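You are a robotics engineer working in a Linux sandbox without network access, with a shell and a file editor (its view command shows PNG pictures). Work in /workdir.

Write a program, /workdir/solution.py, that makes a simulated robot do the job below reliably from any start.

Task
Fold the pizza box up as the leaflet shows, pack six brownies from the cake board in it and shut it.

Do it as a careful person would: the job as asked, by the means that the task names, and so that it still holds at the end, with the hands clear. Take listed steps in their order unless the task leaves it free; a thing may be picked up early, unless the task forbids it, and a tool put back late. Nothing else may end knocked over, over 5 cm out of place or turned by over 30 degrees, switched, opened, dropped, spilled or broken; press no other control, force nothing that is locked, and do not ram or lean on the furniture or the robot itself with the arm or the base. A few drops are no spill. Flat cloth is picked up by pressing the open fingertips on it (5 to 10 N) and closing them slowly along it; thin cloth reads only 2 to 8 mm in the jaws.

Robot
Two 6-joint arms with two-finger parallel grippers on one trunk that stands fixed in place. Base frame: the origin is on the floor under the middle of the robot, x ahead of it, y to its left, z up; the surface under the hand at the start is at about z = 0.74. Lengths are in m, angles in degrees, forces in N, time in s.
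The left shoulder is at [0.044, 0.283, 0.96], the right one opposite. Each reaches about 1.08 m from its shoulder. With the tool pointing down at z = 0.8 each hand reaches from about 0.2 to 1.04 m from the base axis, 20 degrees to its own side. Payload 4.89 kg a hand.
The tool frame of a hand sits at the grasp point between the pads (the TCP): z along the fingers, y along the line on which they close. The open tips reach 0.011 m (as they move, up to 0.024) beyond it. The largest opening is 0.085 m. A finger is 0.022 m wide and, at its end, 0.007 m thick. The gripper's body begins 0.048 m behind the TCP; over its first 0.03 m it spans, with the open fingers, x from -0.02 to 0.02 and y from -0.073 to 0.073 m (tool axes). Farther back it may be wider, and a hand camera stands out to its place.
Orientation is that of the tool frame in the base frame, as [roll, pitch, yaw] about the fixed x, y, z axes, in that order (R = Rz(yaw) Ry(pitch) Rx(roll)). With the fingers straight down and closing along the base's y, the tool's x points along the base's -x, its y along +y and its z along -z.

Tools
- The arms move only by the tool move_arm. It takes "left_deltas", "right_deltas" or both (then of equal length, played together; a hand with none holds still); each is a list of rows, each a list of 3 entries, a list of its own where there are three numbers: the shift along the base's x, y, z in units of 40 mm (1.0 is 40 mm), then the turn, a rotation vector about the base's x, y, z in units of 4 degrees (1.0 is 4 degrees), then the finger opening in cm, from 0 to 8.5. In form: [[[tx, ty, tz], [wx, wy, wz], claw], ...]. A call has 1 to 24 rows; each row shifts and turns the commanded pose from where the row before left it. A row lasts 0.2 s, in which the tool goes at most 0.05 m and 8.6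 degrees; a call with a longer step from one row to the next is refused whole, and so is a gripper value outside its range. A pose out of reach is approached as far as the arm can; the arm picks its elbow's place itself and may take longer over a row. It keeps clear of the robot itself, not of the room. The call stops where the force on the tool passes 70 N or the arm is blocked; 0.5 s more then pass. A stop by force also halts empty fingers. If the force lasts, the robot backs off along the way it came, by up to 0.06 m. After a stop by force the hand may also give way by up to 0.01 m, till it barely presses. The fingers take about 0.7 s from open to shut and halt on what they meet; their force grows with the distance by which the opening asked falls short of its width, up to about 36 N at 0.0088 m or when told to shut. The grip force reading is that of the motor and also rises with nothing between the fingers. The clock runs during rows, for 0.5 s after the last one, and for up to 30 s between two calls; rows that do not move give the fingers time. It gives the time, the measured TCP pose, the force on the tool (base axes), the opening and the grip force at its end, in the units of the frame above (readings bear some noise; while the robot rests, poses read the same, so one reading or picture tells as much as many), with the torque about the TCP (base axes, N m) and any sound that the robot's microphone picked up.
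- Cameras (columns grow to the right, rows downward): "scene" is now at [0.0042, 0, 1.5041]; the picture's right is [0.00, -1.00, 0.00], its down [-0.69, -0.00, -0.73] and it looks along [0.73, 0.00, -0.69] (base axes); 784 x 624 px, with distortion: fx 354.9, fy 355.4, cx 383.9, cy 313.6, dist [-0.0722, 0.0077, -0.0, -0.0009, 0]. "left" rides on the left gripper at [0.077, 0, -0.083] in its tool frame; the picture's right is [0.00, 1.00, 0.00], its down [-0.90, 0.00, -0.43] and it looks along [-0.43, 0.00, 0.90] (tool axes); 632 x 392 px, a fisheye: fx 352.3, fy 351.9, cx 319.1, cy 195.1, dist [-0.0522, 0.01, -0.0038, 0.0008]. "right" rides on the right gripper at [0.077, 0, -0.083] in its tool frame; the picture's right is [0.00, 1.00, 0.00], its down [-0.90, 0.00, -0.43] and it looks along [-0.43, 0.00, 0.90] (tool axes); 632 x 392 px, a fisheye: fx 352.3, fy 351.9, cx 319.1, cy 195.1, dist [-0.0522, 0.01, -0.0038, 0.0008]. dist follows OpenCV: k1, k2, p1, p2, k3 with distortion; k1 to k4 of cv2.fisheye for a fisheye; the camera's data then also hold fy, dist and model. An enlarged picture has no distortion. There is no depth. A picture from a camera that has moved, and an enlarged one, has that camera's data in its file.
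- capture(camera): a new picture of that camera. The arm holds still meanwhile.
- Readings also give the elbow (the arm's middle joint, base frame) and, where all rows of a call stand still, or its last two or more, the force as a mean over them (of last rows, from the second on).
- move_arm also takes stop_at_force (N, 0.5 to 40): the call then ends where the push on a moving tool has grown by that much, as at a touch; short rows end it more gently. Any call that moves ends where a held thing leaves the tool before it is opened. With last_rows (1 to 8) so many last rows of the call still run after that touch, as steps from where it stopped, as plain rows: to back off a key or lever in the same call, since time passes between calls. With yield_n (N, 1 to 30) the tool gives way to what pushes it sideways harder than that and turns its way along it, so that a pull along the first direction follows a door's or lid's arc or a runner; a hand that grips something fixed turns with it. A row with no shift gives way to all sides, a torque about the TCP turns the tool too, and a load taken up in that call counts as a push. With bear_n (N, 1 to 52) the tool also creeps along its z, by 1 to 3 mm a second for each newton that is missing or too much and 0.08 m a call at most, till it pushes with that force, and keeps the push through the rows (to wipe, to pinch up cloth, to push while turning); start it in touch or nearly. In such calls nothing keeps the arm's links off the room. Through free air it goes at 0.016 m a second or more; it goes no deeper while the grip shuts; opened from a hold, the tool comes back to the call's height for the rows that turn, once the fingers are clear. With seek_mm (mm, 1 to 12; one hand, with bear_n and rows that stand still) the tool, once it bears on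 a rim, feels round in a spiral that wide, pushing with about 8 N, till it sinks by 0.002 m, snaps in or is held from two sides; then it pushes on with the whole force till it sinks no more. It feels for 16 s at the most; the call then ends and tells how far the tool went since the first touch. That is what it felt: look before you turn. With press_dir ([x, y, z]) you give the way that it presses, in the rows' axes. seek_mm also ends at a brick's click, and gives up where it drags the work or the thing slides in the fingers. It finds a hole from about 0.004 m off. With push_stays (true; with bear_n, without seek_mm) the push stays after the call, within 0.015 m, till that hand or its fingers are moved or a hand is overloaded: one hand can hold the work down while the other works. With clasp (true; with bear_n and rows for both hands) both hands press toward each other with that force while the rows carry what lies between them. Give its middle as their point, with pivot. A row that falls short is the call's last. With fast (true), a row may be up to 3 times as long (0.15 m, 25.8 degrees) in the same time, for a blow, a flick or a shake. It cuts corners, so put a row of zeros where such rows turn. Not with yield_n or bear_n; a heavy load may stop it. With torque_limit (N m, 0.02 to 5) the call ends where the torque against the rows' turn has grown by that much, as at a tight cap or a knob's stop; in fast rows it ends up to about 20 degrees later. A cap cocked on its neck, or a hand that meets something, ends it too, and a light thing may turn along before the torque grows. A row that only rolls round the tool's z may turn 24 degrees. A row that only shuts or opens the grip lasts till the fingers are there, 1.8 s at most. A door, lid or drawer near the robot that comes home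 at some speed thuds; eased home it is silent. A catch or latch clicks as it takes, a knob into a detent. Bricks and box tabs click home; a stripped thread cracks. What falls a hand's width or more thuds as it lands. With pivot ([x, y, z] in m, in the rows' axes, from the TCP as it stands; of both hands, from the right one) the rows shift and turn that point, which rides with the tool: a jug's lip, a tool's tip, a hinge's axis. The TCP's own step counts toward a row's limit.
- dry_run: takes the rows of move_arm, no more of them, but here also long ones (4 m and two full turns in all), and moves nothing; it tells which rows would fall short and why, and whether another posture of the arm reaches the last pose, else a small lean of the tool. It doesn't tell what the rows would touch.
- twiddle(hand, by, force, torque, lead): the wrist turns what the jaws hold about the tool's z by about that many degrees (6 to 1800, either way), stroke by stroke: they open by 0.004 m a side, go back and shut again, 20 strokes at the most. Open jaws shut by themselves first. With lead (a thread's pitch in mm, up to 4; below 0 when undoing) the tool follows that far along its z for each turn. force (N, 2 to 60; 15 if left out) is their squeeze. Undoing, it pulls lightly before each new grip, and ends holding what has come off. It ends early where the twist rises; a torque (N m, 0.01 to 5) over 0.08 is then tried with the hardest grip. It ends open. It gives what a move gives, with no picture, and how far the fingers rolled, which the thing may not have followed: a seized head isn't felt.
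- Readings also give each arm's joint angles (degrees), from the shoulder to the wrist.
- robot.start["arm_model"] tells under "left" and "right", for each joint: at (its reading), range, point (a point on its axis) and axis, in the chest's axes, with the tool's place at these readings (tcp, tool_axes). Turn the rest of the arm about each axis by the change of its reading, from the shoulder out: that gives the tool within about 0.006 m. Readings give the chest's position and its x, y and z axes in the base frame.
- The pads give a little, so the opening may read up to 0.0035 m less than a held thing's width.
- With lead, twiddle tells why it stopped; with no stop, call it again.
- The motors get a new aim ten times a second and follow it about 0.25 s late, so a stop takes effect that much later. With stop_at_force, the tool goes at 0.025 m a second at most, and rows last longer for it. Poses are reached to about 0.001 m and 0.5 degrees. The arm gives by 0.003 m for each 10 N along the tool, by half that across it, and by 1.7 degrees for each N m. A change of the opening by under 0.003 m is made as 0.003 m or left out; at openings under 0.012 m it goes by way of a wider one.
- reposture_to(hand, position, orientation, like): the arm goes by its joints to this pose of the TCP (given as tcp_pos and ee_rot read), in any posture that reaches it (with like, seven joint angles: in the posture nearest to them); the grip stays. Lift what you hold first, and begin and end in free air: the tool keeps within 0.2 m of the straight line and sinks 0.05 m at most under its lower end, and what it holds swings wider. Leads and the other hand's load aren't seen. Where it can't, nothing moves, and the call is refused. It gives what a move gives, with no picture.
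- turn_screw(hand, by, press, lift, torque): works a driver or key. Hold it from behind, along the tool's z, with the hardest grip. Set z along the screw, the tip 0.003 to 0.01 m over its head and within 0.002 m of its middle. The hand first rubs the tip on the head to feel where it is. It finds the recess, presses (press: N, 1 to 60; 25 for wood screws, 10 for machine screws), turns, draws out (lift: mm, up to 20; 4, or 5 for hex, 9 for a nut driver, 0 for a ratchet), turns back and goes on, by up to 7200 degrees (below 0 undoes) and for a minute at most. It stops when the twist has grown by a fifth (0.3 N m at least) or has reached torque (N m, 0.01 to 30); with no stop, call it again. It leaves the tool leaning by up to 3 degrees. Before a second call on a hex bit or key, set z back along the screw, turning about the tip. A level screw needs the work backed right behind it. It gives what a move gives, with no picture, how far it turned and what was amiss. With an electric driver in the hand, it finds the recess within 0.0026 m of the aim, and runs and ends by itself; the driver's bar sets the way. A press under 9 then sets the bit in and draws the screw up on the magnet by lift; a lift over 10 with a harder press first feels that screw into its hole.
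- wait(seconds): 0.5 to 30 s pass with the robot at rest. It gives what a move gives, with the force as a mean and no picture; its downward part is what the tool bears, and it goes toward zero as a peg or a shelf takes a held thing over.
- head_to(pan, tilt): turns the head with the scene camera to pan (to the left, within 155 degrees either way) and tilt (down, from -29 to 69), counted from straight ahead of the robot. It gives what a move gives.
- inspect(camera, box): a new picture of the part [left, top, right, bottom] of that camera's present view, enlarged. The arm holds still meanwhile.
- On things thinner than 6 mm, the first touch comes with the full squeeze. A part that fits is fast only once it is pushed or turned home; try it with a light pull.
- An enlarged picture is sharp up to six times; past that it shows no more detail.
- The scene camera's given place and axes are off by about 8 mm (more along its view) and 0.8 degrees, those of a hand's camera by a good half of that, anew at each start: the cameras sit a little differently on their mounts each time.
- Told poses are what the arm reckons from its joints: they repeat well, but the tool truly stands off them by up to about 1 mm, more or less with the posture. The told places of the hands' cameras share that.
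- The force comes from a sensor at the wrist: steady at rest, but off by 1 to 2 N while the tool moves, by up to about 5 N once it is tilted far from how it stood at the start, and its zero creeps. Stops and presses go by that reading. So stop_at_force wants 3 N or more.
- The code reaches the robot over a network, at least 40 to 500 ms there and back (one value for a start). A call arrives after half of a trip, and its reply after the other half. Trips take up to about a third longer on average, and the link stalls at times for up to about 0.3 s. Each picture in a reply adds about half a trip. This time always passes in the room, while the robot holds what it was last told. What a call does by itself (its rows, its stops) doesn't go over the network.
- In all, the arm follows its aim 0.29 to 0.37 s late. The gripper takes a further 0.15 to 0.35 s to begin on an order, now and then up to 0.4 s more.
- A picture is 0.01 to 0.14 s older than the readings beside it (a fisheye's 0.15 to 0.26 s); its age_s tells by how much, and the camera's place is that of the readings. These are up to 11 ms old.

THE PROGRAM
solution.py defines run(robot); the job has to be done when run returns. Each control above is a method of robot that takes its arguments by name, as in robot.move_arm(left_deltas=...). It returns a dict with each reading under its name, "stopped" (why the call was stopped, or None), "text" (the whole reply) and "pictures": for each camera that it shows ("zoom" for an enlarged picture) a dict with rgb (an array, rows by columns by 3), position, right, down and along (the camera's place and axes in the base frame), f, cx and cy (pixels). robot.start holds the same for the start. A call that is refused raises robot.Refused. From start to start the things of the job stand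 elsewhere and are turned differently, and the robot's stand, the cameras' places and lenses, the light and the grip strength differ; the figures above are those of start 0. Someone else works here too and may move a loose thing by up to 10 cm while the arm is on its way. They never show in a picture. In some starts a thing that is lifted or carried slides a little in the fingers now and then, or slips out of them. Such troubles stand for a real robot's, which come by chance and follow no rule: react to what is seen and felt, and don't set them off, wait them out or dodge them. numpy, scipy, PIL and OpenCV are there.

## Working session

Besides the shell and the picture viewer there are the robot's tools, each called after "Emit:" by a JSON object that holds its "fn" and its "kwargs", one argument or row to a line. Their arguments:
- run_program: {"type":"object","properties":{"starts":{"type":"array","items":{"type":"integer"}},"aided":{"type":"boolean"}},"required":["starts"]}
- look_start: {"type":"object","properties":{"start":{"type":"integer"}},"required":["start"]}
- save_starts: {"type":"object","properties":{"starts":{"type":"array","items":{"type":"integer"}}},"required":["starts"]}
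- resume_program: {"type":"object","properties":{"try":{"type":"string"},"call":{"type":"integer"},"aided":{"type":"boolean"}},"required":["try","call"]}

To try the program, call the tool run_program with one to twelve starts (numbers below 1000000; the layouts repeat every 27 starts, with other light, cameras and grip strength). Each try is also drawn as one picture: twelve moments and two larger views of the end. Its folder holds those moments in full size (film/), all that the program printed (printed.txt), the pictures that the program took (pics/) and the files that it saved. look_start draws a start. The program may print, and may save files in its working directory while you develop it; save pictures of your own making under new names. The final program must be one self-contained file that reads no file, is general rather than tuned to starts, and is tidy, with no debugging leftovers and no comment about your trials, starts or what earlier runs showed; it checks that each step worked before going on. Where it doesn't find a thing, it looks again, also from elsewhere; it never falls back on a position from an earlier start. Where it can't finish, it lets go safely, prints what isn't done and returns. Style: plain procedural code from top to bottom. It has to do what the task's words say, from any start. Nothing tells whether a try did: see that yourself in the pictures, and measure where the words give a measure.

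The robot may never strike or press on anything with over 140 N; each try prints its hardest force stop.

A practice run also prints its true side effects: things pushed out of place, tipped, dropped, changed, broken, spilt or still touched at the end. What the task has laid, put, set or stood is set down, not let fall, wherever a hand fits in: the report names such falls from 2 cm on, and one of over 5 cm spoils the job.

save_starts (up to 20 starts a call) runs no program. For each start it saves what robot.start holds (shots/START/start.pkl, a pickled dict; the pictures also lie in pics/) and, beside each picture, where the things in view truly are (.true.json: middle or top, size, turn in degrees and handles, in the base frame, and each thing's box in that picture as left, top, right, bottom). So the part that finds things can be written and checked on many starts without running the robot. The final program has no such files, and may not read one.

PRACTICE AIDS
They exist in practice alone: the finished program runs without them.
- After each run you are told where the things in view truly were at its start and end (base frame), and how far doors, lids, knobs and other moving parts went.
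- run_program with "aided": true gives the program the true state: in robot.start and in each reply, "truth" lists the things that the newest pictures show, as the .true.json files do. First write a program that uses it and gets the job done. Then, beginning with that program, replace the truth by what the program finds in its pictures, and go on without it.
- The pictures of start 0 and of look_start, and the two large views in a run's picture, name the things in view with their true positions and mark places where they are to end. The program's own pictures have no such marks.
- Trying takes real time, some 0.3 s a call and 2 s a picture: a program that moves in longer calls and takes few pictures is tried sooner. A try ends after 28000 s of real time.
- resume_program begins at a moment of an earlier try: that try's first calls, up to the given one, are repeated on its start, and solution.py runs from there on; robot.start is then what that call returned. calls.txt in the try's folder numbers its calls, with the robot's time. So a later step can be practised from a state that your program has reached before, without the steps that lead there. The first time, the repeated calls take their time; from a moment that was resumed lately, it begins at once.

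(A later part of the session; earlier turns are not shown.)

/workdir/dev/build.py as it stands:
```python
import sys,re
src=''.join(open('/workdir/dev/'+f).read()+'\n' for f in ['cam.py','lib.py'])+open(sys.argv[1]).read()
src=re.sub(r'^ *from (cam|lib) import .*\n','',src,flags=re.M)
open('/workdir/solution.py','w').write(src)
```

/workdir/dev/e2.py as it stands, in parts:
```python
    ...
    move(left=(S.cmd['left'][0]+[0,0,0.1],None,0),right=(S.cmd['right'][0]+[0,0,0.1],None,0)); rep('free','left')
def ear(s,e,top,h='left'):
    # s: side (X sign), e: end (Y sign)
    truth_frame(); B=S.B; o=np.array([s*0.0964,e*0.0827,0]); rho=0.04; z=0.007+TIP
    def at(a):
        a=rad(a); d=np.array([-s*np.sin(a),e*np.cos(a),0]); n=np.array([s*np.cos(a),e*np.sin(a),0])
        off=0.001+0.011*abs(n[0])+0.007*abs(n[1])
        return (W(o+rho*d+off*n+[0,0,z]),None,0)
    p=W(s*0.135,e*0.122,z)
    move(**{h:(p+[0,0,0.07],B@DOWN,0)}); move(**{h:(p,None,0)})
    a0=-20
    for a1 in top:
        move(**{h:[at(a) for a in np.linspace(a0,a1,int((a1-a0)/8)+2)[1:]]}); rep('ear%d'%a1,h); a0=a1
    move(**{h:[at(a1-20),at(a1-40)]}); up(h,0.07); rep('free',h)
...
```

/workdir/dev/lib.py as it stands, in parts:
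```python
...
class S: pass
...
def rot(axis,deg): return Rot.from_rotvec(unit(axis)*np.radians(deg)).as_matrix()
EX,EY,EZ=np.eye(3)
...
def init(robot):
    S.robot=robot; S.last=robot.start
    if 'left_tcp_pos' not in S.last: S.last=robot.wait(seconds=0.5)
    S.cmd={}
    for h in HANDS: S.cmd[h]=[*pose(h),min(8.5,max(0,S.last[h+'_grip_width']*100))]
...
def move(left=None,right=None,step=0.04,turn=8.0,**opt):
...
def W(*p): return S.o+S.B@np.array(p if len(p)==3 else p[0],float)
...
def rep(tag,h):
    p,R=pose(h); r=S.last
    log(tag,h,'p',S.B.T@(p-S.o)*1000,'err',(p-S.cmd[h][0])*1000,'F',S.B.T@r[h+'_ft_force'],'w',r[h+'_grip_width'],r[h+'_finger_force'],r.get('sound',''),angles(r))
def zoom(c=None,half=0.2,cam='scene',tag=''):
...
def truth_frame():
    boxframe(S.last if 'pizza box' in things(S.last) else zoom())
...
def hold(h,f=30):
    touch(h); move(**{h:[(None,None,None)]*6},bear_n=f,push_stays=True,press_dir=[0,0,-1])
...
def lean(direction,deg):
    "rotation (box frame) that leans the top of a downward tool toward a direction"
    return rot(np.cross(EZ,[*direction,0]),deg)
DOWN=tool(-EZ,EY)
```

Emit:
{"fn": "run_program", "kwargs": {
  "starts": [6],
  "aided": true
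}}

```text
start 6: the program ran to its end; ended at 161 s after 93 calls; force stops 0; side effects: bake box is still touched; picture: runs/014_start6/film.png
truly, at the start (base frame, m): pizza box middle [0.77, 0.167, 0.741], turned -30.0 degrees; brownie middle [0.804, -0.132, 0.76], turned -87.0 degrees; pizza box inside top [0.77, 0.168, 0.742], turned -30.0 degrees; brownie middle [0.644, -0.132, 0.76], turned -86.0 degrees; brownie middle [0.724, -0.21, 0.76], turned -91.0 degrees; brownie middle [0.804, -0.21, 0.76], turned -90.0 degrees; brownie middle [0.724, -0.132, 0.76], turned -90.0 degrees; brownie middle [0.644, -0.21, 0.76], turned -92.0 degrees; folded teal t-shirt middle [0.735, -0.399, 0.771], turned -89.0 degrees; folded teal t-shirt middle [0.745, -0.395, 0.75], turned -91.0 degrees; pizza box left side middle [0.663, 0.228, 0.741], turned to 0.0 degrees (shut 90.0, open 0.0); pizza box left back ear middle [0.719, 0.324, 0.741], turned to 0.0 degrees (shut 90.0, open 0.0); pizza box left front ear middle [0.608, 0.13, 0.741], turned to -0.0 degrees (shut 90.0, open 0.0); pizza box back wall middle [0.825, 0.264, 0.741], turned to -0.0 degrees (shut 90.0, open 0.0); cake board middle [0.724, -0.171, 0.745], turned -90.0 degrees; pizza box front wall middle [0.714, 0.07, 0.741], turned to -0.0 degrees (shut 90.0, open 0.0)
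truly, at the end (base frame, m): pizza box middle [0.709, 0.132, 0.741], turned -20.0 degrees; brownie middle [0.804, -0.132, 0.76], turned -87.0 degrees; pizza box inside top [0.709, 0.133, 0.742], turned -20.0 degrees; brownie middle [0.644, -0.132, 0.76], turned -86.0 degrees; brownie middle [0.724, -0.21, 0.76], turned -91.0 degrees; brownie middle [0.804, -0.21, 0.76], turned -90.0 degrees; brownie middle [0.724, -0.132, 0.76], turned -90.0 degrees; brownie middle [0.644, -0.21, 0.76], turned -92.0 degrees; pizza box right back ear middle [0.837, 0.203, 0.768], turned to 15.2 degrees (shut 90.0, open 0.0); pizza box back wall middle [0.746, 0.237, 0.741], turned to 0.1 degrees (shut 90.0, open 0.0); pizza box right side middle [0.807, 0.097, 0.766], turned to 72.1 degrees (shut 90.0, open 0.0); pizza box left side middle [0.61, 0.167, 0.766], turned to 71.0 degrees (shut 90.0, open 0.0); pizza box left back ear middle [0.655, 0.268, 0.769], turned to 17.5 degrees (shut 90.0, open 0.0); pizza box front wall middle [0.671, 0.026, 0.741], turned to 0.2 degrees (shut 90.0, open 0.0); pizza box right lid wing middle [0.89, 0.304, 0.741], turned to 0.1 degrees (shut 90.0, open 0.0); pizza box right front ear middle [0.77, -0.009, 0.766], turned to -0.6 degrees (shut 90.0, open 0.0)
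truly, parts that move: pizza box left side turns from 90 (shut) to 0 (open) degrees: 0 at the start, 0 to 139.7 on the way, 71 at the end; pizza box left back ear turns from 90 (shut) to 0 (open) degrees: 0 at the start, -6.2 to 40.3 on the way, 17.5 at the end; pizza box left front ear turns from 90 (shut) to 0 (open) degrees: -0 at the start, -6.3 to -0 on the way, -0.6 at the end; pizza box back wall turns from 90 (shut) to 0 (open) degrees: -0 at the start, -6.1 to 0.1 on the way, 0.1 at the end; pizza box front wall turns from 90 (shut) to 0 (open) degrees: -0 at the start, -0 to 1.4 on the way, 0.2 at the end; pizza box left lid wing turns from 90 (shut) to 0 (open) degrees: 0 at the start, 0 to 0.2 on the way, 0.2 at the end; pizza box lid turns from 90 (shut) to 0 (open) degrees: 0 at the start, 0 to 3.4 on the way, 3.4 at the end; pizza box right back ear turns from 90 (shut) to 0 (open) degrees: 0 at the start, -7.2 to 32.2 on the way, 15.2 at the end
```

```bash
cd /workdir; ./s zoom -4: | sed "s/w 0.0 [0-9.]*//" | grep -v -e ^seated -e ^rel -e ^box
```

```text
/workdir/runs/014_start6 4
drag left p [-153.5   82.3   13.1]  F [3.3 1.  7.9] w 0.0856 0.7  {'box': ([-35.0, 7.0, 1.0], -13.0, 0)}
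ZOOM  {} [[0.742, 0.19, 0.741], -13.0, 0]
A left p [-152.6   39.9   47.2]  F [-8.7  2.5 -0.5]   {'ls': 25.3, 'box': ([2.0, 0.0, 1.0], -14.0, 0)}
B left p [-131.9   39.6   62.9]  F [-6.  -0.2  3.3]   {'ls': 59.3, 'box': ([3.0, 0.0, 1.0], -14.0, 0)}
90 left p [-108.6   39.9   67.2]  F [-3.   0.6  0.6]   {'ls': 86.8, 'box': ([3.0, 0.0, 1.0], -14.0, 0)}
over145 left p [-74.4  39.5  52.6]  F [-4.3  0.   5.5]   {'ls': 139.7, 'lbe': -6.2, 'lfe': -6.3, 'box': ([3.0, 0.0, 1.0], -14.0, 0)}
back left p [-122.1   39.8   64.6]  F [-0.1 -0.2 -0.3]   {'ls': 71.6, 'lbe': -0.7, 'lfe': -0.6, 'box': ([3.0, 0.0, 1.0], -14.0, 0)}
free left p [-122.1   39.7  163.2]  F [-0.3 -0.2 -0.4]   {'ls': 71.5, 'lfe': -0.6, 'lbe': -0.7, 'box': ([2.0, 0.0, 1.0], -14.0, 0)}
ZOOM  {'left side': 71.5, 'left front ear': -0.6, 'left back ear': -0.7} [[0.744, 0.19, 0.741], -14.0, 0]
ZOOM  {'left side': 71.5, 'left front ear': -0.6} [[0.746, 0.192, 0.741], -14.0, 0]
A left p [153.2  40.8  48.4]  F [ 7.9  1.7 -0.4]   {'rs': 27.3, 'ls': 71.5, 'lfe': -0.6, 'box': ([-1.0, 1.0, 1.0], -14.0, 0)}
B left p [132.8  40.1  63.2]  F [ 4.3 -0.7  0.3]   {'rs': 60.9, 'ls': 71.4, 'lfe': -0.6, 'box': ([-1.0, 1.0, 1.0], -14.0, 0)}
90 left p [108.5  39.8  66.9]  F [ 2.2 -0.2 -0.8]   {'rs': 88.9, 'ls': 71.4, 'lfe': -0.6, 'box': ([-1.0, 1.0, 1.0], -14.0, 0)}
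over145 left p [75.1 39.7 52.9]  F [ 3.7 -2.   5.7]   {'rs': 140.2, 'rbe': -7.2, 'rfe': -7.2, 'ls': 71.4, 'lfe': -0.6, 'box': ([-1.0, 1.0, 1.0], -14.0, 0)}
back left p [122.   39.7  63.7]  F [-0.3  0.1 -0.2]   {'rs': 74.0, 'rbe': -0.7, 'ls': 71.4, 'lfe': -0.6, 'rfe': -0.6, 'box': ([-1.0, 1.0, 1.0], -14.0, 0)}
free left p [123.1  39.9 163.2]  F [-0.2 -0.8 -0.3]   {'ls': 71.4, 'lfe': -0.6, 'rs': 72.1, 'rfe': -0.6, 'rbe': -0.7, 'box': ([-1.0, 1.0, 1.0], -14.0, 0)}
ZOOM  {'left side': 71.4, 'left front ear': -0.6, 'right side': 72.1, 'right front ear': -0.6, 'right back ear': -0.7} [[0.745, 0.193, 0.741], -14.0, 0]
ZOOM  {'right side': 72.1, 'left side': 71.4, 'right front ear': -0.6, 'left front ear': -0.6} [[0.745, 0.193, 0.741], -14.0, 0]
ear0 left p [-108.6  121.6   31.7]  F [-1.3 -1.9  2.8]   {'lbe': 8.1, 'ls': 88.2, 'rs': 72.1, 'lfe': -0.6, 'box': ([-0.0, 1.0, 1.0], -14.0, 0)}
ear20 left p [-96.4 124.7  31.1]  F [-2.  -0.9  0.9]   {'lbe': 17.6, 'ls': 95.3, 'rs': 72.1, 'lfe': -0.6, 'box': ([-0.0, 1.0, 1.0], -14.0, 0)}
ear45 left p [-82.3 123.9  33.2]  F [-15.    8.4   7.5]   {'lbe': 24.0, 'fw': 0.5, 'bw': -2.0, 'ls': 98.3, 'rs': 72.0, 'lfe': -0.6, 'box': ([4.0, -1.0, 2.0], -16.0, 0)}
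ear90 left p [-59.  102.9  35.5]  F [-12.3  33.8  12.2]   {'lbe': 33.3, 'ls': 101.6, 'fw': 1.4, 'bw': -6.1, 'rs': 72.0, 'lfe': -0.6, 'box': ([16.0, -22.0, 3.0], -20.0, 1)}
ear135 left p [-60.2  75.2  36.3]  F [-10.4  31.2  11.9]   {'lbe': 33.8, 'ls': 95.7, 'bw': -1.9, 'fw': 1.0, 'rs': 71.9, 'lfe': -0.6, 'box': ([23.0, -43.0, 2.0], -18.0, 0)}
ear160 left p [-69.9  60.6  37.2]  F [-4.7 29.3 13.8]   {'lbe': 34.3, 'ls': 93.1, 'fw': 0.7, 'rs': 71.9, 'lfe': -0.6, 'box': ([24.0, -46.0, 1.0], -18.0, 0)}
ear170 left p [-74.5  55.2  38.3]  F [ 1.1 27.3 14.8]   {'lbe': 27.7, 'ls': 90.1, 'fw': 0.5, 'rs': 71.9, 'lfe': -0.6, 'box': ([24.0, -48.0, 1.0], -17.0, 0)}
free left p [-57.6  67.4 100.2]  F [-0.3 -0.4 -0.7]   {'lbe': 17.5, 'ls': 71.6, 'fw': 0.4, 'rs': 71.9, 'lfe': -0.6, 'box': ([27.0, -47.0, 1.0], -18.0, 0)}
ZOOM  {'left back ear': 17.5, 'left side': 71.6, 'right side': 71.9, 'left front ear': -0.6} [[0.76, 0.141, 0.741], -18.0, 0]
ear90 left p [61.1 99.6 34.8]  F [17.9 18.8  3.7]   {'rbe': 32.2, 'bw': -4.4, 'rs': 99.6, 'ls': 71.4, 'lbe': 17.5, 'fw': 1.1, 'l': 3.4, 'box': ([-28.0, -18.0, 3.0], -20.0, 1)}
ear170 left p [76.3 45.7 30.3]  F [1.  0.5 0.3]   {'rbe': 15.3, 'rs': 93.1, 'ls': 71.2, 'lbe': 17.5, 'fw': 0.4, 'rfe': -0.6, 'box': ([-42.0, -28.0, 1.0], -25.0, 0)}
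free left p [ 56.3  67.6 100.6]  F [-0.3 -0.4 -0.6]   {'rbe': 15.2, 'rs': 72.4, 'ls': 71.0, 'lbe': 17.5, 'rfe': -0.6, 'box': ([-46.0, -24.0, 1.0], -20.0, 0)}
ZOOM  {'right back ear': 15.2, 'right side': 72.2, 'left side': 71.0, 'left back ear': 17.5, 'right front ear': -0.6} [[0.709, 0.132, 0.741], -20.0, 0]
```

View /workdir/o.jpg

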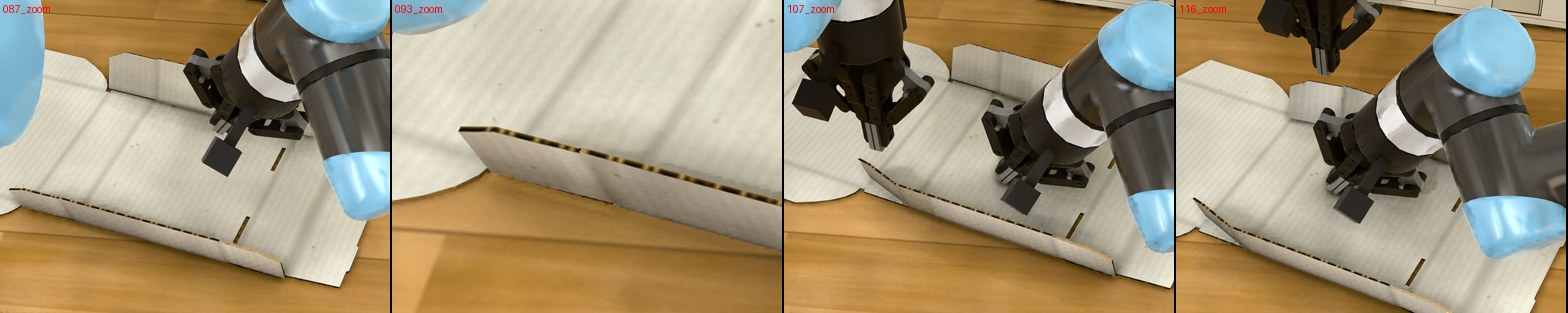

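```bash
cd /workdir
grep -n "" runs/014_start6/calls.txt | sed -n 55,68p | tr '\n' ';'
python3 - <<'E'
s=open('dev/e2.py').read()
open('dev/st.py','w').write(s[:s.index("def ear(")]+'''def ear(s,e,top,gap,h='left',side_deg=80):
    truth_frame(); B=S.B; o=np.array([s*0.0964,0,0.001]); rho=0.047; hz=0.022+TIP
    Rs=rot(EY,s*(90-side_deg))
    def at(a,dz=0,c=gap):
        Re=rot(EZ,s*e*a)
        return (W(o+Rs@(np.array([0,e*0.0827,hz+dz])+Re@[0,e*rho,0])),B@Rs@Re@rot(EZ,-s*e*90)@DOWN,c)
    p,R,c=at(0,0.06,3.0); move(**{h:(p+[0,0,0.02],R,c)}); move(**{h:at(0,0,3.0)},step=0.015)
    move(**{h:at(0)}); rep('fork',h)
    a0=0
    for a1 in top:
        move(**{h:[at(a) for a in np.linspace(a0,a1,int((a1-a0)/7)+2)[1:]]}); rep('ear%d'%a1,h); a0=a1
    move(**{h:[at(a) for a in np.linspace(a0,85,10)[1:]]}); move(**{h:at(85,0,2.0)}); move(**{h:at(85,0.07,2.0)}); rep('free',h)
''')
E
sed -i "s/src=''.join(open('\/workdir\/dev\/'+f).read()+'\\\\n' for f in \['cam.py','lib.py'\])/src=''.join(open('\/workdir\/dev\/'+f).read()+'\\\\n' for f in ['cam.py','lib.py','st.py'])/" dev/build.py; cat dev/build.py
cat > dev/e3.py <<'E'
def run(robot):
    init(robot); zoom(np.array([0.74,0.19,0.76])); truth_frame()
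    RH=S.B@lean((0,-1),40)@rot(EZ,90)@DOWN
    move(right=(W(-0.02,-0.19,0.12),RH,0)); move(right=(W(-0.02,-0.185,0.035),RH,0)); hold('right',10)
    zoom(W(-0.1,0.1,0.02),0.08)
    ear(-1,1,[45,90,135,150,158],0.45)
    zoom(W(0.1,0.1,0.02),0.08); ear(1,1,[90,150,158],0); 
    zoom(W(-0.1,-0.1,0.02),0.08); ear(-1,-1,[90,158],0.3); 
    zoom(W(0.1,-0.1,0.02),0.08); ear(1,-1,[90,158],0); 
    move(right=(S.cmd['right'][0]+[0,-0.1,0.1],None,0),left=(W(0,0.3,0.25),S.B@DOWN,0)); zoom()
E
python3 dev/build.py dev/e3.py; grep -n "move_arm\|inspect" runs/014_start6/calls.txt | sed -n 50,62p
```

```text
55:55 92.6 s move_arm;56:56 96.0 s move_arm;57:57 97.6 s move_arm;58:58 98.8 s move_arm;59:59 100.0 s move_arm;60:60 101.2 s move_arm;61:61 102.3 s move_arm;62:62 104.5 s move_arm;63:63 105.9 s move_arm;64:64 110.1 s move_arm;65:65 112.3 s move_arm;66:66 115.5 s move_arm;67:67 117.5 s move_arm;68:68 119.2 s move_arm;import sys,re
src=''.join(open('/workdir/dev/'+f).read()+'\n' for f in ['cam.py','lib.py','st.py'])+open(sys.argv[1]).read()
src=re.sub(r'^ *from (cam|lib) import .*\n','',src,flags=re.M)
open('/workdir/solution.py','w').write(src)
51:51 86.9 s move_arm
52:52 88.1 s move_arm
53:53 89.3 s move_arm
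54:54 90.5 s move_arm
55:55 92.6 s move_arm
56:56 96.0 s move_arm
57:57 97.6 s move_arm
58:58 98.8 s move_arm
59:59 100.0 s move_arm
60:60 101.2 s move_arm
61:61 102.3 s move_arm
62:62 104.5 s move_arm
63:63 105.9 s move_arm
```

```bash
cd /workdir; ls; ls runs; cat dev/lib.py
```

```text
all0.png
all1.png
all2.png
dev
leaf.png
o.jpg
o.png
pics
runs
s
shots
solution.py
start0
003_start0
004_start0
005_start0
006_start0
007_start0
008_start0
009_start6
010_start6
011_start6
012_start6
013_start6
014_start6
import numpy as np, json, time
from scipy.spatial.transform import Rotation as Rot
np.set_printoptions(precision=1,suppress=True,linewidth=150)
HANDS=('left','right')
class S: pass
def log(*a):
    with open('log.txt','a') as f: print(*a,file=f)

def unit(v):
    v=np.asarray(v,float); return v/np.linalg.norm(v)
def rot(axis,deg): return Rot.from_rotvec(unit(axis)*np.radians(deg)).as_matrix()
EX,EY,EZ=np.eye(3)
def tool(z,y):
    z=unit(z); y=np.asarray(y,float); y=unit(y-z*(y@z)); return np.column_stack([np.cross(y,z),y,z])
def pose(h,r=None):
    r=r or S.last
    return np.array(r[h+'_tcp_pos']),Rot.from_euler('xyz',r[h+'_ee_rot'],degrees=True).as_matrix()
def init(robot):
    S.robot=robot; S.last=robot.start
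    if 'left_tcp_pos' not in S.last: S.last=robot.wait(seconds=0.5)
    S.cmd={}
    for h in HANDS: S.cmd[h]=[*pose(h),min(8.5,max(0,S.last[h+'_grip_width']*100))]
def sync(h): S.cmd[h][:2]=pose(h)
def move(left=None,right=None,step=0.04,turn=8.0,**opt):
    W={h:w for h,w in (('left',left),('right',right)) if w is not None}
    W={h:(w if isinstance(w,list) else [w]) for h,w in W.items()}
    n=max(len(w) for w in W.values()); rows={h:[] for h in W}
    for i in range(n):
        seg={}; k=1
        for h,w in W.items():
            p,R,c=w[min(i,len(w)-1)]; p0,R0,c0=S.cmd[h]
            p=p0 if p is None else np.array(p,float); R=R0 if R is None else R; c=c0 if c is None else c
            v=np.degrees(Rot.from_matrix(R@R0.T).as_rotvec())
            seg[h]=(p-p0,v,c0,c); S.cmd[h]=[p,R,c]
            k=max(k,int(np.ceil(max(np.linalg.norm(p-p0)/step,np.linalg.norm(v)/turn)-1e-6)))
        for h,(d,v,c0,c) in seg.items():
            rows[h]+=[[(d/k/0.04).tolist(),(v/k/4).tolist(),float(c)] for j in range(k)]
    N=len(next(iter(rows.values())))
    for a in range(0,N,24):
        r=S.robot.move_arm(**{h+'_deltas':x[a:a+24] for h,x in rows.items()},**opt); S.last=r
        if r['stopped']:
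            log('  stopped:',r['stopped'][:70])
            for h in W: sync(h)
            break
    if 'bear_n' in opt:
        for h in W: sync(h)
    return r
def things(r): return {t['name'].replace('pizza box ',''):t for t in r.get('truth',[])}
def boxframe(r):
    T=things(r); b=T['pizza box']; c=np.array(b['centre']); a=np.radians(b['yaw'])
    A=[];B=[]
    for n,q in {'left side':(-0.0964,0),'back wall':(0,0.0856),'front wall':(0,-0.0856),'pizza box':(0,0),'lid':(0,0.138)}.items():
        if n in T and (n!='lid' or abs(T[n]['now'])<1): A.append(q); B.append(T[n].get('pivot',T[n]['centre'])[:2])
    A=np.array(A)@[1,1j];B=np.array(B)@[1,1j]
    e=np.sum((B-B.mean())*np.conj(A-A.mean()))+0.02*np.exp(1j*a); e/=abs(e); o=B.mean()-e*A.mean()
    S.o=np.array([o.real,o.imag,0.74]); S.B=rot(EZ,np.degrees(np.angle(e))); log('box',S.o*1000,np.degrees(np.angle(e)))
def W(*p): return S.o+S.B@np.array(p if len(p)==3 else p[0],float)
def angles(r):
    T=things(r); o={''.join(w[0] for w in n.split()):t['now'] for n,t in T.items() if abs(t.get('now',0))>0.25}
    if 'pizza box' in T and hasattr(S,'o'): b=T['pizza box']; o['box']=(np.round(S.B.T@(b['centre']-S.o)*1000).tolist(),b['yaw'],b['tilt'])
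    return o
def rep(tag,h):
    p,R=pose(h); r=S.last
    log(tag,h,'p',S.B.T@(p-S.o)*1000,'err',(p-S.cmd[h][0])*1000,'F',S.B.T@r[h+'_ft_force'],'w',r[h+'_grip_width'],r[h+'_finger_force'],r.get('sound',''),angles(r))
def zoom(c=None,half=0.2,cam='scene',tag=''):
    from cam import project
    c=W(0,0,0.02) if c is None else c
    if not hasattr(S,'scene'): S.scene=S.robot.capture(camera='scene')['pictures']['scene']
    p=S.scene; u=project(p,c); s=half*p['f']/np.linalg.norm(c-p['position'])
    r=S.robot.inspect(camera='scene',box=[int(u[0]-s),int(u[1]-s*0.8),int(u[0]+s),int(u[1]+s*0.8)])
    T=things(r)
    log('ZOOM',tag,{n:t['now'] for n,t in T.items() if abs(t.get('now',0))>0.5},[T['pizza box'][k] for k in ('centre','yaw','tilt')] if 'pizza box' in T else '')
    return r
def servo(h,p,R=None,c=None,tol=0.0003,n=4,mask=(1,1,1)):
    move(**{h:(p,R,c)})
    for i in range(n):
        e=(np.asarray(p)-pose(h)[0])*mask
        if np.abs(e).max()<tol: break
        move(**{h:(S.cmd[h][0]+e,None,None)})
    S.cmd[h][0]=np.array(p,float)
def truth_frame():
    boxframe(S.last if 'pizza box' in things(S.last) else zoom())
def touch(h,depth=0.02,d=(0,0,-1),f=4,step=0.002):
    return move(**{h:(S.cmd[h][0]+unit(d)*depth,None,None)},step=step,stop_at_force=f)
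def hold(h,f=30):
    touch(h); move(**{h:[(None,None,None)]*6},bear_n=f,push_stays=True,press_dir=[0,0,-1])
def up(h,dz,c=None): move(**{h:(S.cmd[h][0]+[0,0,dz],None,c)})
def lean(direction,deg):
    "rotation (box frame) that leans the top of a downward tool toward a direction"
    return rot(np.cross(EZ,[*direction,0]),deg)
DOWN=tool(-EZ,EY)
```

```bash
cd /workdir; cat dev/st.py; cat dev/e3.py; cat dev/cam.py; cat dev/build.py; cat s; tail -20 runs/014_start6/calls.txt
```

```text
R0=0.0526; TIP=0.0242
def rad(a): return np.radians(a)
def drag(q,goal,yaw):
    q=np.array(q)
    R=S.B@DOWN
    move(left=(W(q)+[0,0,0.1],R,8.5)); move(left=(W(q)+[0,0,0.025],R,8.5))
    touch('left'); 
    B1=rot(EZ,yaw); p1=np.array([*goal,0])+B1@q
    move(left=[(None,None,None)]*3,bear_n=8)
    p1[2]=S.cmd['left'][0][2]
    move(left=(p1,B1@DOWN,None),step=0.008,turn=3,bear_n=8); rep('drag','left')
    up('left',0.1,0); truth_frame()
def push(h,d): return -np.dot(S.last[h+'_ft_force'],d)
def seat(h,hinge,out,r,half,f=10):
    p=hinge+out*(r+half+0.005)+EZ*TIP
    servo(h,p+EZ*0.005); zero=push(h,-out); servo(h,p-out*0.001)
    move(**{h:(p-out*0.008,None,None)},step=0.0012)
    for i in range(4):
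        F=push(h,-out)-zero
        if abs(F-f)<2: break
        move(**{h:(S.cmd[h][0]-out*np.clip((f-F)/3500,-0.002,0.002),None,None)},step=0.001)
    rep('seated',h)
    return zero
def arc(h,out,r,a0,a1,ease=0,n=12):
    p=S.cmd[h][0]
    move(**{h:[(p+out*(r*(np.cos(rad(a))-np.cos(rad(a0)))+ease*(a-a0)/(a1-a0))+EZ*r*(np.sin(rad(a))-np.sin(rad(a0))),None,None) for a in np.linspace(a0,a1,n+1)[1:]]})
def pry(h,hinge,out,r,half):
    for i in range(4):
        zero=seat(h,hinge,out,r,half)
        arc(h,out,r,0,27); rep('A',h); F=push(h,-out)-zero
        p=hinge+out*(r+half+0.006); p[2]=S.cmd[h][0][2]
        move(**{h:(p,None,None)},step=0.005); rep('rel',h)
        if F>2: break
    zero=seat(h,hinge,out,r,half)
    arc(h,out,r,8,60,0.002,16); rep('B',h)
def side(s,top):
    B=S.B
    RW=B@DOWN; RH=B@lean((-0.3*s-0.3,-1),35)@DOWN
    Y=0.04; z=TIP
    move(left=(W(s*0.165,Y,0.12),RW,0),right=(W(-0.01*s,-0.08,0.12),RH,0))
    move(left=(W(s*0.165,Y,0.035),RW,0),right=(W(-0.01*s,-0.05,0.035),RH,0))
    hold('right'); zoom(W(s*0.1,0,0),0.1); truth_frame()
    out=s*B[:,0]
    pry('left',W(s*0.0964,Y,0),out,R0,0.011)
    def ov(a,rho): return (W(s*(0.0964+0.011+rho*np.cos(rad(a))+0.001*np.sin(rad(a))),Y,z+0.001+rho*np.sin(rad(a))-0.001*np.cos(rad(a))),None,0)
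    move(left=ov(90,0.042),step=0.004); rep('90','left')
    a0=90
    for a1 in top:
        move(left=[ov(a,0.042) for a in np.arange(a0,a1+1,5)[1:]]); rep('over%d'%a1,'left'); a0=a1
    move(left=[ov(a,0.042) for a in np.arange(a1,59,-15)[1:]]); rep('back','left')
    move(left=(S.cmd['left'][0]+[0,0,0.1],None,0),right=(S.cmd['right'][0]+[0,0,0.1],None,0)); rep('free','left')
def ear(s,e,top,gap,h='left',side_deg=80):
    truth_frame(); B=S.B; o=np.array([s*0.0964,0,0.001]); rho=0.047; hz=0.022+TIP
    Rs=rot(EY,s*(90-side_deg))
    def at(a,dz=0,c=gap):
        Re=rot(EZ,s*e*a)
        return (W(o+Rs@(np.array([0,e*0.0827,hz+dz])+Re@[0,e*rho,0])),B@Rs@Re@rot(EZ,-s*e*90)@DOWN,c)
    p,R,c=at(0,0.06,3.0); move(**{h:(p+[0,0,0.02],R,c)}); move(**{h:at(0,0,3.0)},step=0.015)
    move(**{h:at(0)}); rep('fork',h)
    a0=0
    for a1 in top:
        move(**{h:[at(a) for a in np.linspace(a0,a1,int((a1-a0)/7)+2)[1:]]}); rep('ear%d'%a1,h); a0=a1
    move(**{h:[at(a) for a in np.linspace(a0,85,10)[1:]]}); move(**{h:at(85,0,2.0)}); move(**{h:at(85,0.07,2.0)}); rep('free',h)
def run(robot):
    init(robot); zoom(np.array([0.74,0.19,0.76])); truth_frame()
    RH=S.B@lean((0,-1),40)@rot(EZ,90)@DOWN
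    move(right=(W(-0.02,-0.19,0.12),RH,0)); move(right=(W(-0.02,-0.185,0.035),RH,0)); hold('right',10)
    zoom(W(-0.1,0.1,0.02),0.08)
    ear(-1,1,[45,90,135,150,158],0.45)
    zoom(W(0.1,0.1,0.02),0.08); ear(1,1,[90,150,158],0); 
    zoom(W(-0.1,-0.1,0.02),0.08); ear(-1,-1,[90,158],0.3); 
    zoom(W(0.1,-0.1,0.02),0.08); ear(1,-1,[90,158],0); 
    move(right=(S.cmd['right'][0]+[0,-0.1,0.1],None,0),left=(W(0,0.3,0.25),S.B@DOWN,0)); zoom()
import numpy as np, cv2, json
from PIL import Image
def load(path):
    p=json.load(open(path.replace('.png','.json')))
    p={k:(np.array(v) if isinstance(v,list) else v) for k,v in p.items()}
    p['rgb']=np.array(Image.open(path).convert('RGB'))
    return p
def project(p,P):
    P=np.asarray(P,float); d=P-p['position']
    x,y,z=d@p['right'],d@p['down'],d@p['along']
    fy=p.get('fy',p['f'])
    m=p.get('model')
    if m=='fisheye':
        r=np.hypot(x,y)+1e-12; t=np.arctan2(r,z); k=p['dist']; t2=t*t
        td=t*(1+t2*(k[0]+t2*(k[1]+t2*(k[2]+t2*k[3]))))
        a,b=x/r*td,y/r*td
    else:
        z=np.maximum(z,1e-3); a,b=x/z,y/z
        if m=='radial':
            k1,k2,p1,p2,k3=p['dist']; r2=a*a+b*b; g=1+r2*(k1+r2*(k2+r2*k3))
            a,b=a*g+2*p1*a*b+p2*(r2+2*a*a), b*g+p1*(r2+2*b*b)+2*p2*a*b
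    return np.stack([p['f']*a+p['cx'],fy*b+p['cy']],-1)
def ortho(p,c,yaw,xr,yr,res,z):
    # picture: columns = -Y(box), rows = -X(box)
    X=np.arange(xr[1],xr[0],-res); Y=np.arange(yr[1],yr[0],-res)
    XX,YY=np.meshgrid(X,Y,indexing='ij'); a=np.radians(yaw)
    P=np.stack([c[0]+XX*np.cos(a)-YY*np.sin(a),c[1]+XX*np.sin(a)+YY*np.cos(a),np.full_like(XX,z)],-1)
    uv=project(p,P).astype(np.float32)
    return cv2.remap(p['rgb'],uv[...,0],uv[...,1],cv2.INTER_CUBIC)
import sys,re
src=''.join(open('/workdir/dev/'+f).read()+'\n' for f in ['cam.py','lib.py','st.py'])+open(sys.argv[1]).read()
src=re.sub(r'^ *from (cam|lib) import .*\n','',src,flags=re.M)
open('/workdir/solution.py','w').write(src)
#!/bin/bash
cd /workdir; python3 dev/sheet.py last "$@"; cat $(ls -d runs/* | tail -1)/log.txt | grep -v "force on the tool ch" | sed "s,err \[[^]]*\],,"
74 126.6 s inspect
75 129.1 s move_arm
76 130.5 s move_arm
77 132.1 s move_arm
78 133.7 s move_arm
79 135.5 s move_arm
80 137.8 s move_arm
81 140.0 s move_arm
82 141.8 s move_arm
83 143.2 s move_arm
84 144.6 s move_arm
85 146.1 s move_arm
86 146.4 s inspect
87 148.8 s move_arm
88 150.2 s move_arm
89 154.0 s move_arm
90 157.2 s move_arm
91 158.5 s move_arm
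92 159.9 s move_arm
93 160.2 s inspect
```

```bash
cd /workdir; sed -n 55,76p runs/014_start6/calls.txt; cat runs/014_start6/log.txt | tail -30; cat dev/sheet.py
```

```text
55 92.6 s move_arm
56 96.0 s move_arm
57 97.6 s move_arm
58 98.8 s move_arm
59 100.0 s move_arm
60 101.2 s move_arm
61 102.3 s move_arm
62 104.5 s move_arm
63 105.9 s move_arm
64 110.1 s move_arm
65 112.3 s move_arm
66 115.5 s move_arm
67 117.5 s move_arm
68 119.2 s move_arm
69 119.5 s inspect
70 121.1 s move_arm
71 122.7 s move_arm
72 124.1 s move_arm
73 126.3 s move_arm
74 126.6 s inspect
75 129.1 s move_arm
76 130.5 s move_arm
ZOOM  {'left side': 71.5, 'left front ear': -0.6} [[0.746, 0.192, 0.741], -14.0, 0]
box [745.8 192.2 740. ] -14.064445510549367
seated left p [159.   40.6  24.8] err [ 2.1 -0.1  0.6] F [ 8.1  0.1 -0.5] w 0.0 10.1  {'rs': 0.5, 'ls': 71.5, 'lfe': -0.6, 'box': ([0.0, 1.0, 1.0], -14.0, 0)}
A left p [153.2  40.8  48.4] err [2.  0.1 0.3] F [ 7.9  1.7 -0.4] w 0.0 9.9  {'rs': 27.3, 'ls': 71.5, 'lfe': -0.6, 'box': ([-1.0, 1.0, 1.0], -14.0, 0)}
rel left p [165.9  39.8  47.4] err [-0.2 -0.3 -0.7] F [-0.4 -0.5  0.1] w 0.0 15.5  {'rs': 7.9, 'ls': 71.5, 'lfe': -0.6, 'box': ([-1.0, 1.0, 1.0], -14.0, 0)}
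seated left p [157.9  39.8  25.5] err [ 2.2 -0.9  1.3] F [ 7.7 -0.6  0.9] w 0.0 10.3  {'rs': 9.4, 'ls': 71.4, 'lfe': -0.6, 'box': ([0.0, 1.0, 1.0], -14.0, 0)}
B left p [132.8  40.1  63.2] err [ 1.  -0.3  0.8] F [ 4.3 -0.7  0.3] w 0.0 10.1  {'rs': 60.9, 'ls': 71.4, 'lfe': -0.6, 'box': ([-1.0, 1.0, 1.0], -14.0, 0)}
90 left p [108.5  39.8  66.9] err [ 0.1 -0.3 -0.3] F [ 2.2 -0.2 -0.8] w 0.0 10.4  {'rs': 88.9, 'ls': 71.4, 'lfe': -0.6, 'box': ([-1.0, 1.0, 1.0], -14.0, 0)}
over145 left p [75.1 39.7 52.9] err [ 1.4 -0.6  2.8] F [ 3.7 -2.   5.7] w 0.0 10.5  {'rs': 140.2, 'rbe': -7.2, 'rfe': -7.2, 'ls': 71.4, 'lfe': -0.6, 'box': ([-1.0, 1.0, 1.0], -14.0, 0)}
back left p [122.   39.7  63.7] err [-0.7 -0.1 -0.6] F [-0.3  0.1 -0.2] w 0.0 16.5  {'rs': 74.0, 'rbe': -0.7, 'ls': 71.4, 'lfe': -0.6, 'rfe': -0.6, 'box': ([-1.0, 1.0, 1.0], -14.0, 0)}
free left p [123.1  39.9 163.2] err [ 0.4 -0.2 -1.1] F [-0.2 -0.8 -0.3] w 0.0 16.0  {'ls': 71.4, 'lfe': -0.6, 'rs': 72.1, 'rfe': -0.6, 'rbe': -0.7, 'box': ([-1.0, 1.0, 1.0], -14.0, 0)}
ZOOM  {'left side': 71.4, 'left front ear': -0.6, 'right side': 72.1, 'right front ear': -0.6, 'right back ear': -0.7} [[0.745, 0.193, 0.741], -14.0, 0]
box [745. 193. 740.] -13.84600655172459
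  stopped: stopped in row 3 (right hand): the force on the tool changed by as muc
ZOOM  {'right side': 72.1, 'left side': 71.4, 'right front ear': -0.6, 'left front ear': -0.6} [[0.745, 0.193, 0.741], -14.0, 0]
box [745.2 193.3 740. ] -13.762435604995142
ear0 left p [-108.6  121.6   31.7] err [-0.5 -1.   0.5] F [-1.3 -1.9  2.8] w 0.0 15.8  {'lbe': 8.1, 'ls': 88.2, 'rs': 72.1, 'lfe': -0.6, 'box': ([-0.0, 1.0, 1.0], -14.0, 0)}
ear20 left p [-96.4 124.7  31.1] err [-0.8 -0.1 -0.1] F [-2.  -0.9  0.9] w 0.0 16.1  {'lbe': 17.6, 'ls': 95.3, 'rs': 72.1, 'lfe': -0.6, 'box': ([-0.0, 1.0, 1.0], -14.0, 0)}
ear45 left p [-82.3 123.9  33.2] err [-3.6  4.2  2. ] F [-15.    8.4   7.5] w 0.0 16.3  {'lbe': 24.0, 'fw': 0.5, 'bw': -2.0, 'ls': 98.3, 'rs': 72.0, 'lfe': -0.6, 'box': ([4.0, -1.0, 2.0], -16.0, 0)}
ear90 left p [-59.  102.9  35.5] err [ 0.3 12.5  4.3] F [-12.3  33.8  12.2] w 0.0 15.7  {'lbe': 33.3, 'ls': 101.6, 'fw': 1.4, 'bw': -6.1, 'rs': 72.0, 'lfe': -0.6, 'box': ([16.0, -22.0, 3.0], -20.0, 1)}
ear135 left p [-60.2  75.2  36.3] err [ 0.9 11.2  5.1] F [-10.4  31.2  11.9] w 0.0 16.0  {'lbe': 33.8, 'ls': 95.7, 'bw': -1.9, 'fw': 1.0, 'rs': 71.9, 'lfe': -0.6, 'box': ([23.0, -43.0, 2.0], -18.0, 0)}
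ear160 left p [-69.9  60.6  37.2] err [ 2.5 10.4  6. ] F [-4.7 29.3 13.8] w 0.0 15.4  {'lbe': 34.3, 'ls': 93.1, 'fw': 0.7, 'rs': 71.9, 'lfe': -0.6, 'box': ([24.0, -46.0, 1.0], -18.0, 0)}
ear170 left p [-74.5  55.2  38.3] err [4.3 8.8 7.1] F [ 1.1 27.3 14.8] w 0.0 15.8  {'lbe': 27.7, 'ls': 90.1, 'fw': 0.5, 'rs': 71.9, 'lfe': -0.6, 'box': ([24.0, -48.0, 1.0], -17.0, 0)}
free left p [-57.6  67.4 100.2] err [-0.5  0.2 -1. ] F [-0.3 -0.4 -0.7] w 0.0 15.9  {'lbe': 17.5, 'ls': 71.6, 'fw': 0.4, 'rs': 71.9, 'lfe': -0.6, 'box': ([27.0, -47.0, 1.0], -18.0, 0)}
ZOOM  {'left back ear': 17.5, 'left side': 71.6, 'right side': 71.9, 'left front ear': -0.6} [[0.76, 0.141, 0.741], -18.0, 0]
box [759.9 141.1 740. ] -17.93868796728237
ear90 left p [61.1 99.6 34.8] err [7.2 7.  3.6] F [17.9 18.8  3.7] w 0.0 16.2  {'rbe': 32.2, 'bw': -4.4, 'rs': 99.6, 'ls': 71.4, 'lbe': 17.5, 'fw': 1.1, 'l': 3.4, 'box': ([-28.0, -18.0, 3.0], -20.0, 1)}
ear170 left p [76.3 45.7 30.3] err [-0.2  0.3 -0.9] F [1.  0.5 0.3] w 0.0 15.4  {'rbe': 15.3, 'rs': 93.1, 'ls': 71.2, 'lbe': 17.5, 'fw': 0.4, 'rfe': -0.6, 'box': ([-42.0, -28.0, 1.0], -25.0, 0)}
free left p [ 56.3  67.6 100.6] err [-0.7  0.6 -0.6] F [-0.3 -0.4 -0.6] w 0.0 15.4  {'rbe': 15.2, 'rs': 72.4, 'ls': 71.0, 'lbe': 17.5, 'rfe': -0.6, 'box': ([-46.0, -24.0, 1.0], -20.0, 0)}
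ZOOM  {'right back ear': 15.2, 'right side': 72.2, 'left side': 71.0, 'left back ear': 17.5, 'right front ear': -0.6} [[0.709, 0.132, 0.741], -20.0, 0]
import sys,glob
from PIL import Image,ImageDraw
run=sorted(glob.glob('/workdir/runs/*'))[-1] if sys.argv[1]=='last' else glob.glob('/workdir/runs/'+sys.argv[1]+'*')[0]
pat=sys.argv[2] if len(sys.argv)>2 else 'zoom'
fs=[f for f in sorted(glob.glob(run+'/pics/*.png')) if any(x in f.split('/')[-1] for x in pat.split(','))]
if len(sys.argv)>3: fs=eval('fs['+sys.argv[3]+']')
w=int(sys.argv[4]) if len(sys.argv)>4 else 392
n=min(len(fs),max(1,1568//w)); h=int(w*0.8)
M=Image.new('RGB',(n*w,((len(fs)+n-1)//n)*h))
for i,f in enumerate(fs):
    m=Image.open(f).convert('RGB'); m.thumbnail((w,h)); ImageDraw.Draw(m).text((3,3),f.split('/')[-1][:-4],fill=(255,0,0)); M.paste(m,((i%n)*w,(i//n)*h))
M.save('/workdir/o.jpg',quality=88); print(run,len(fs))
```

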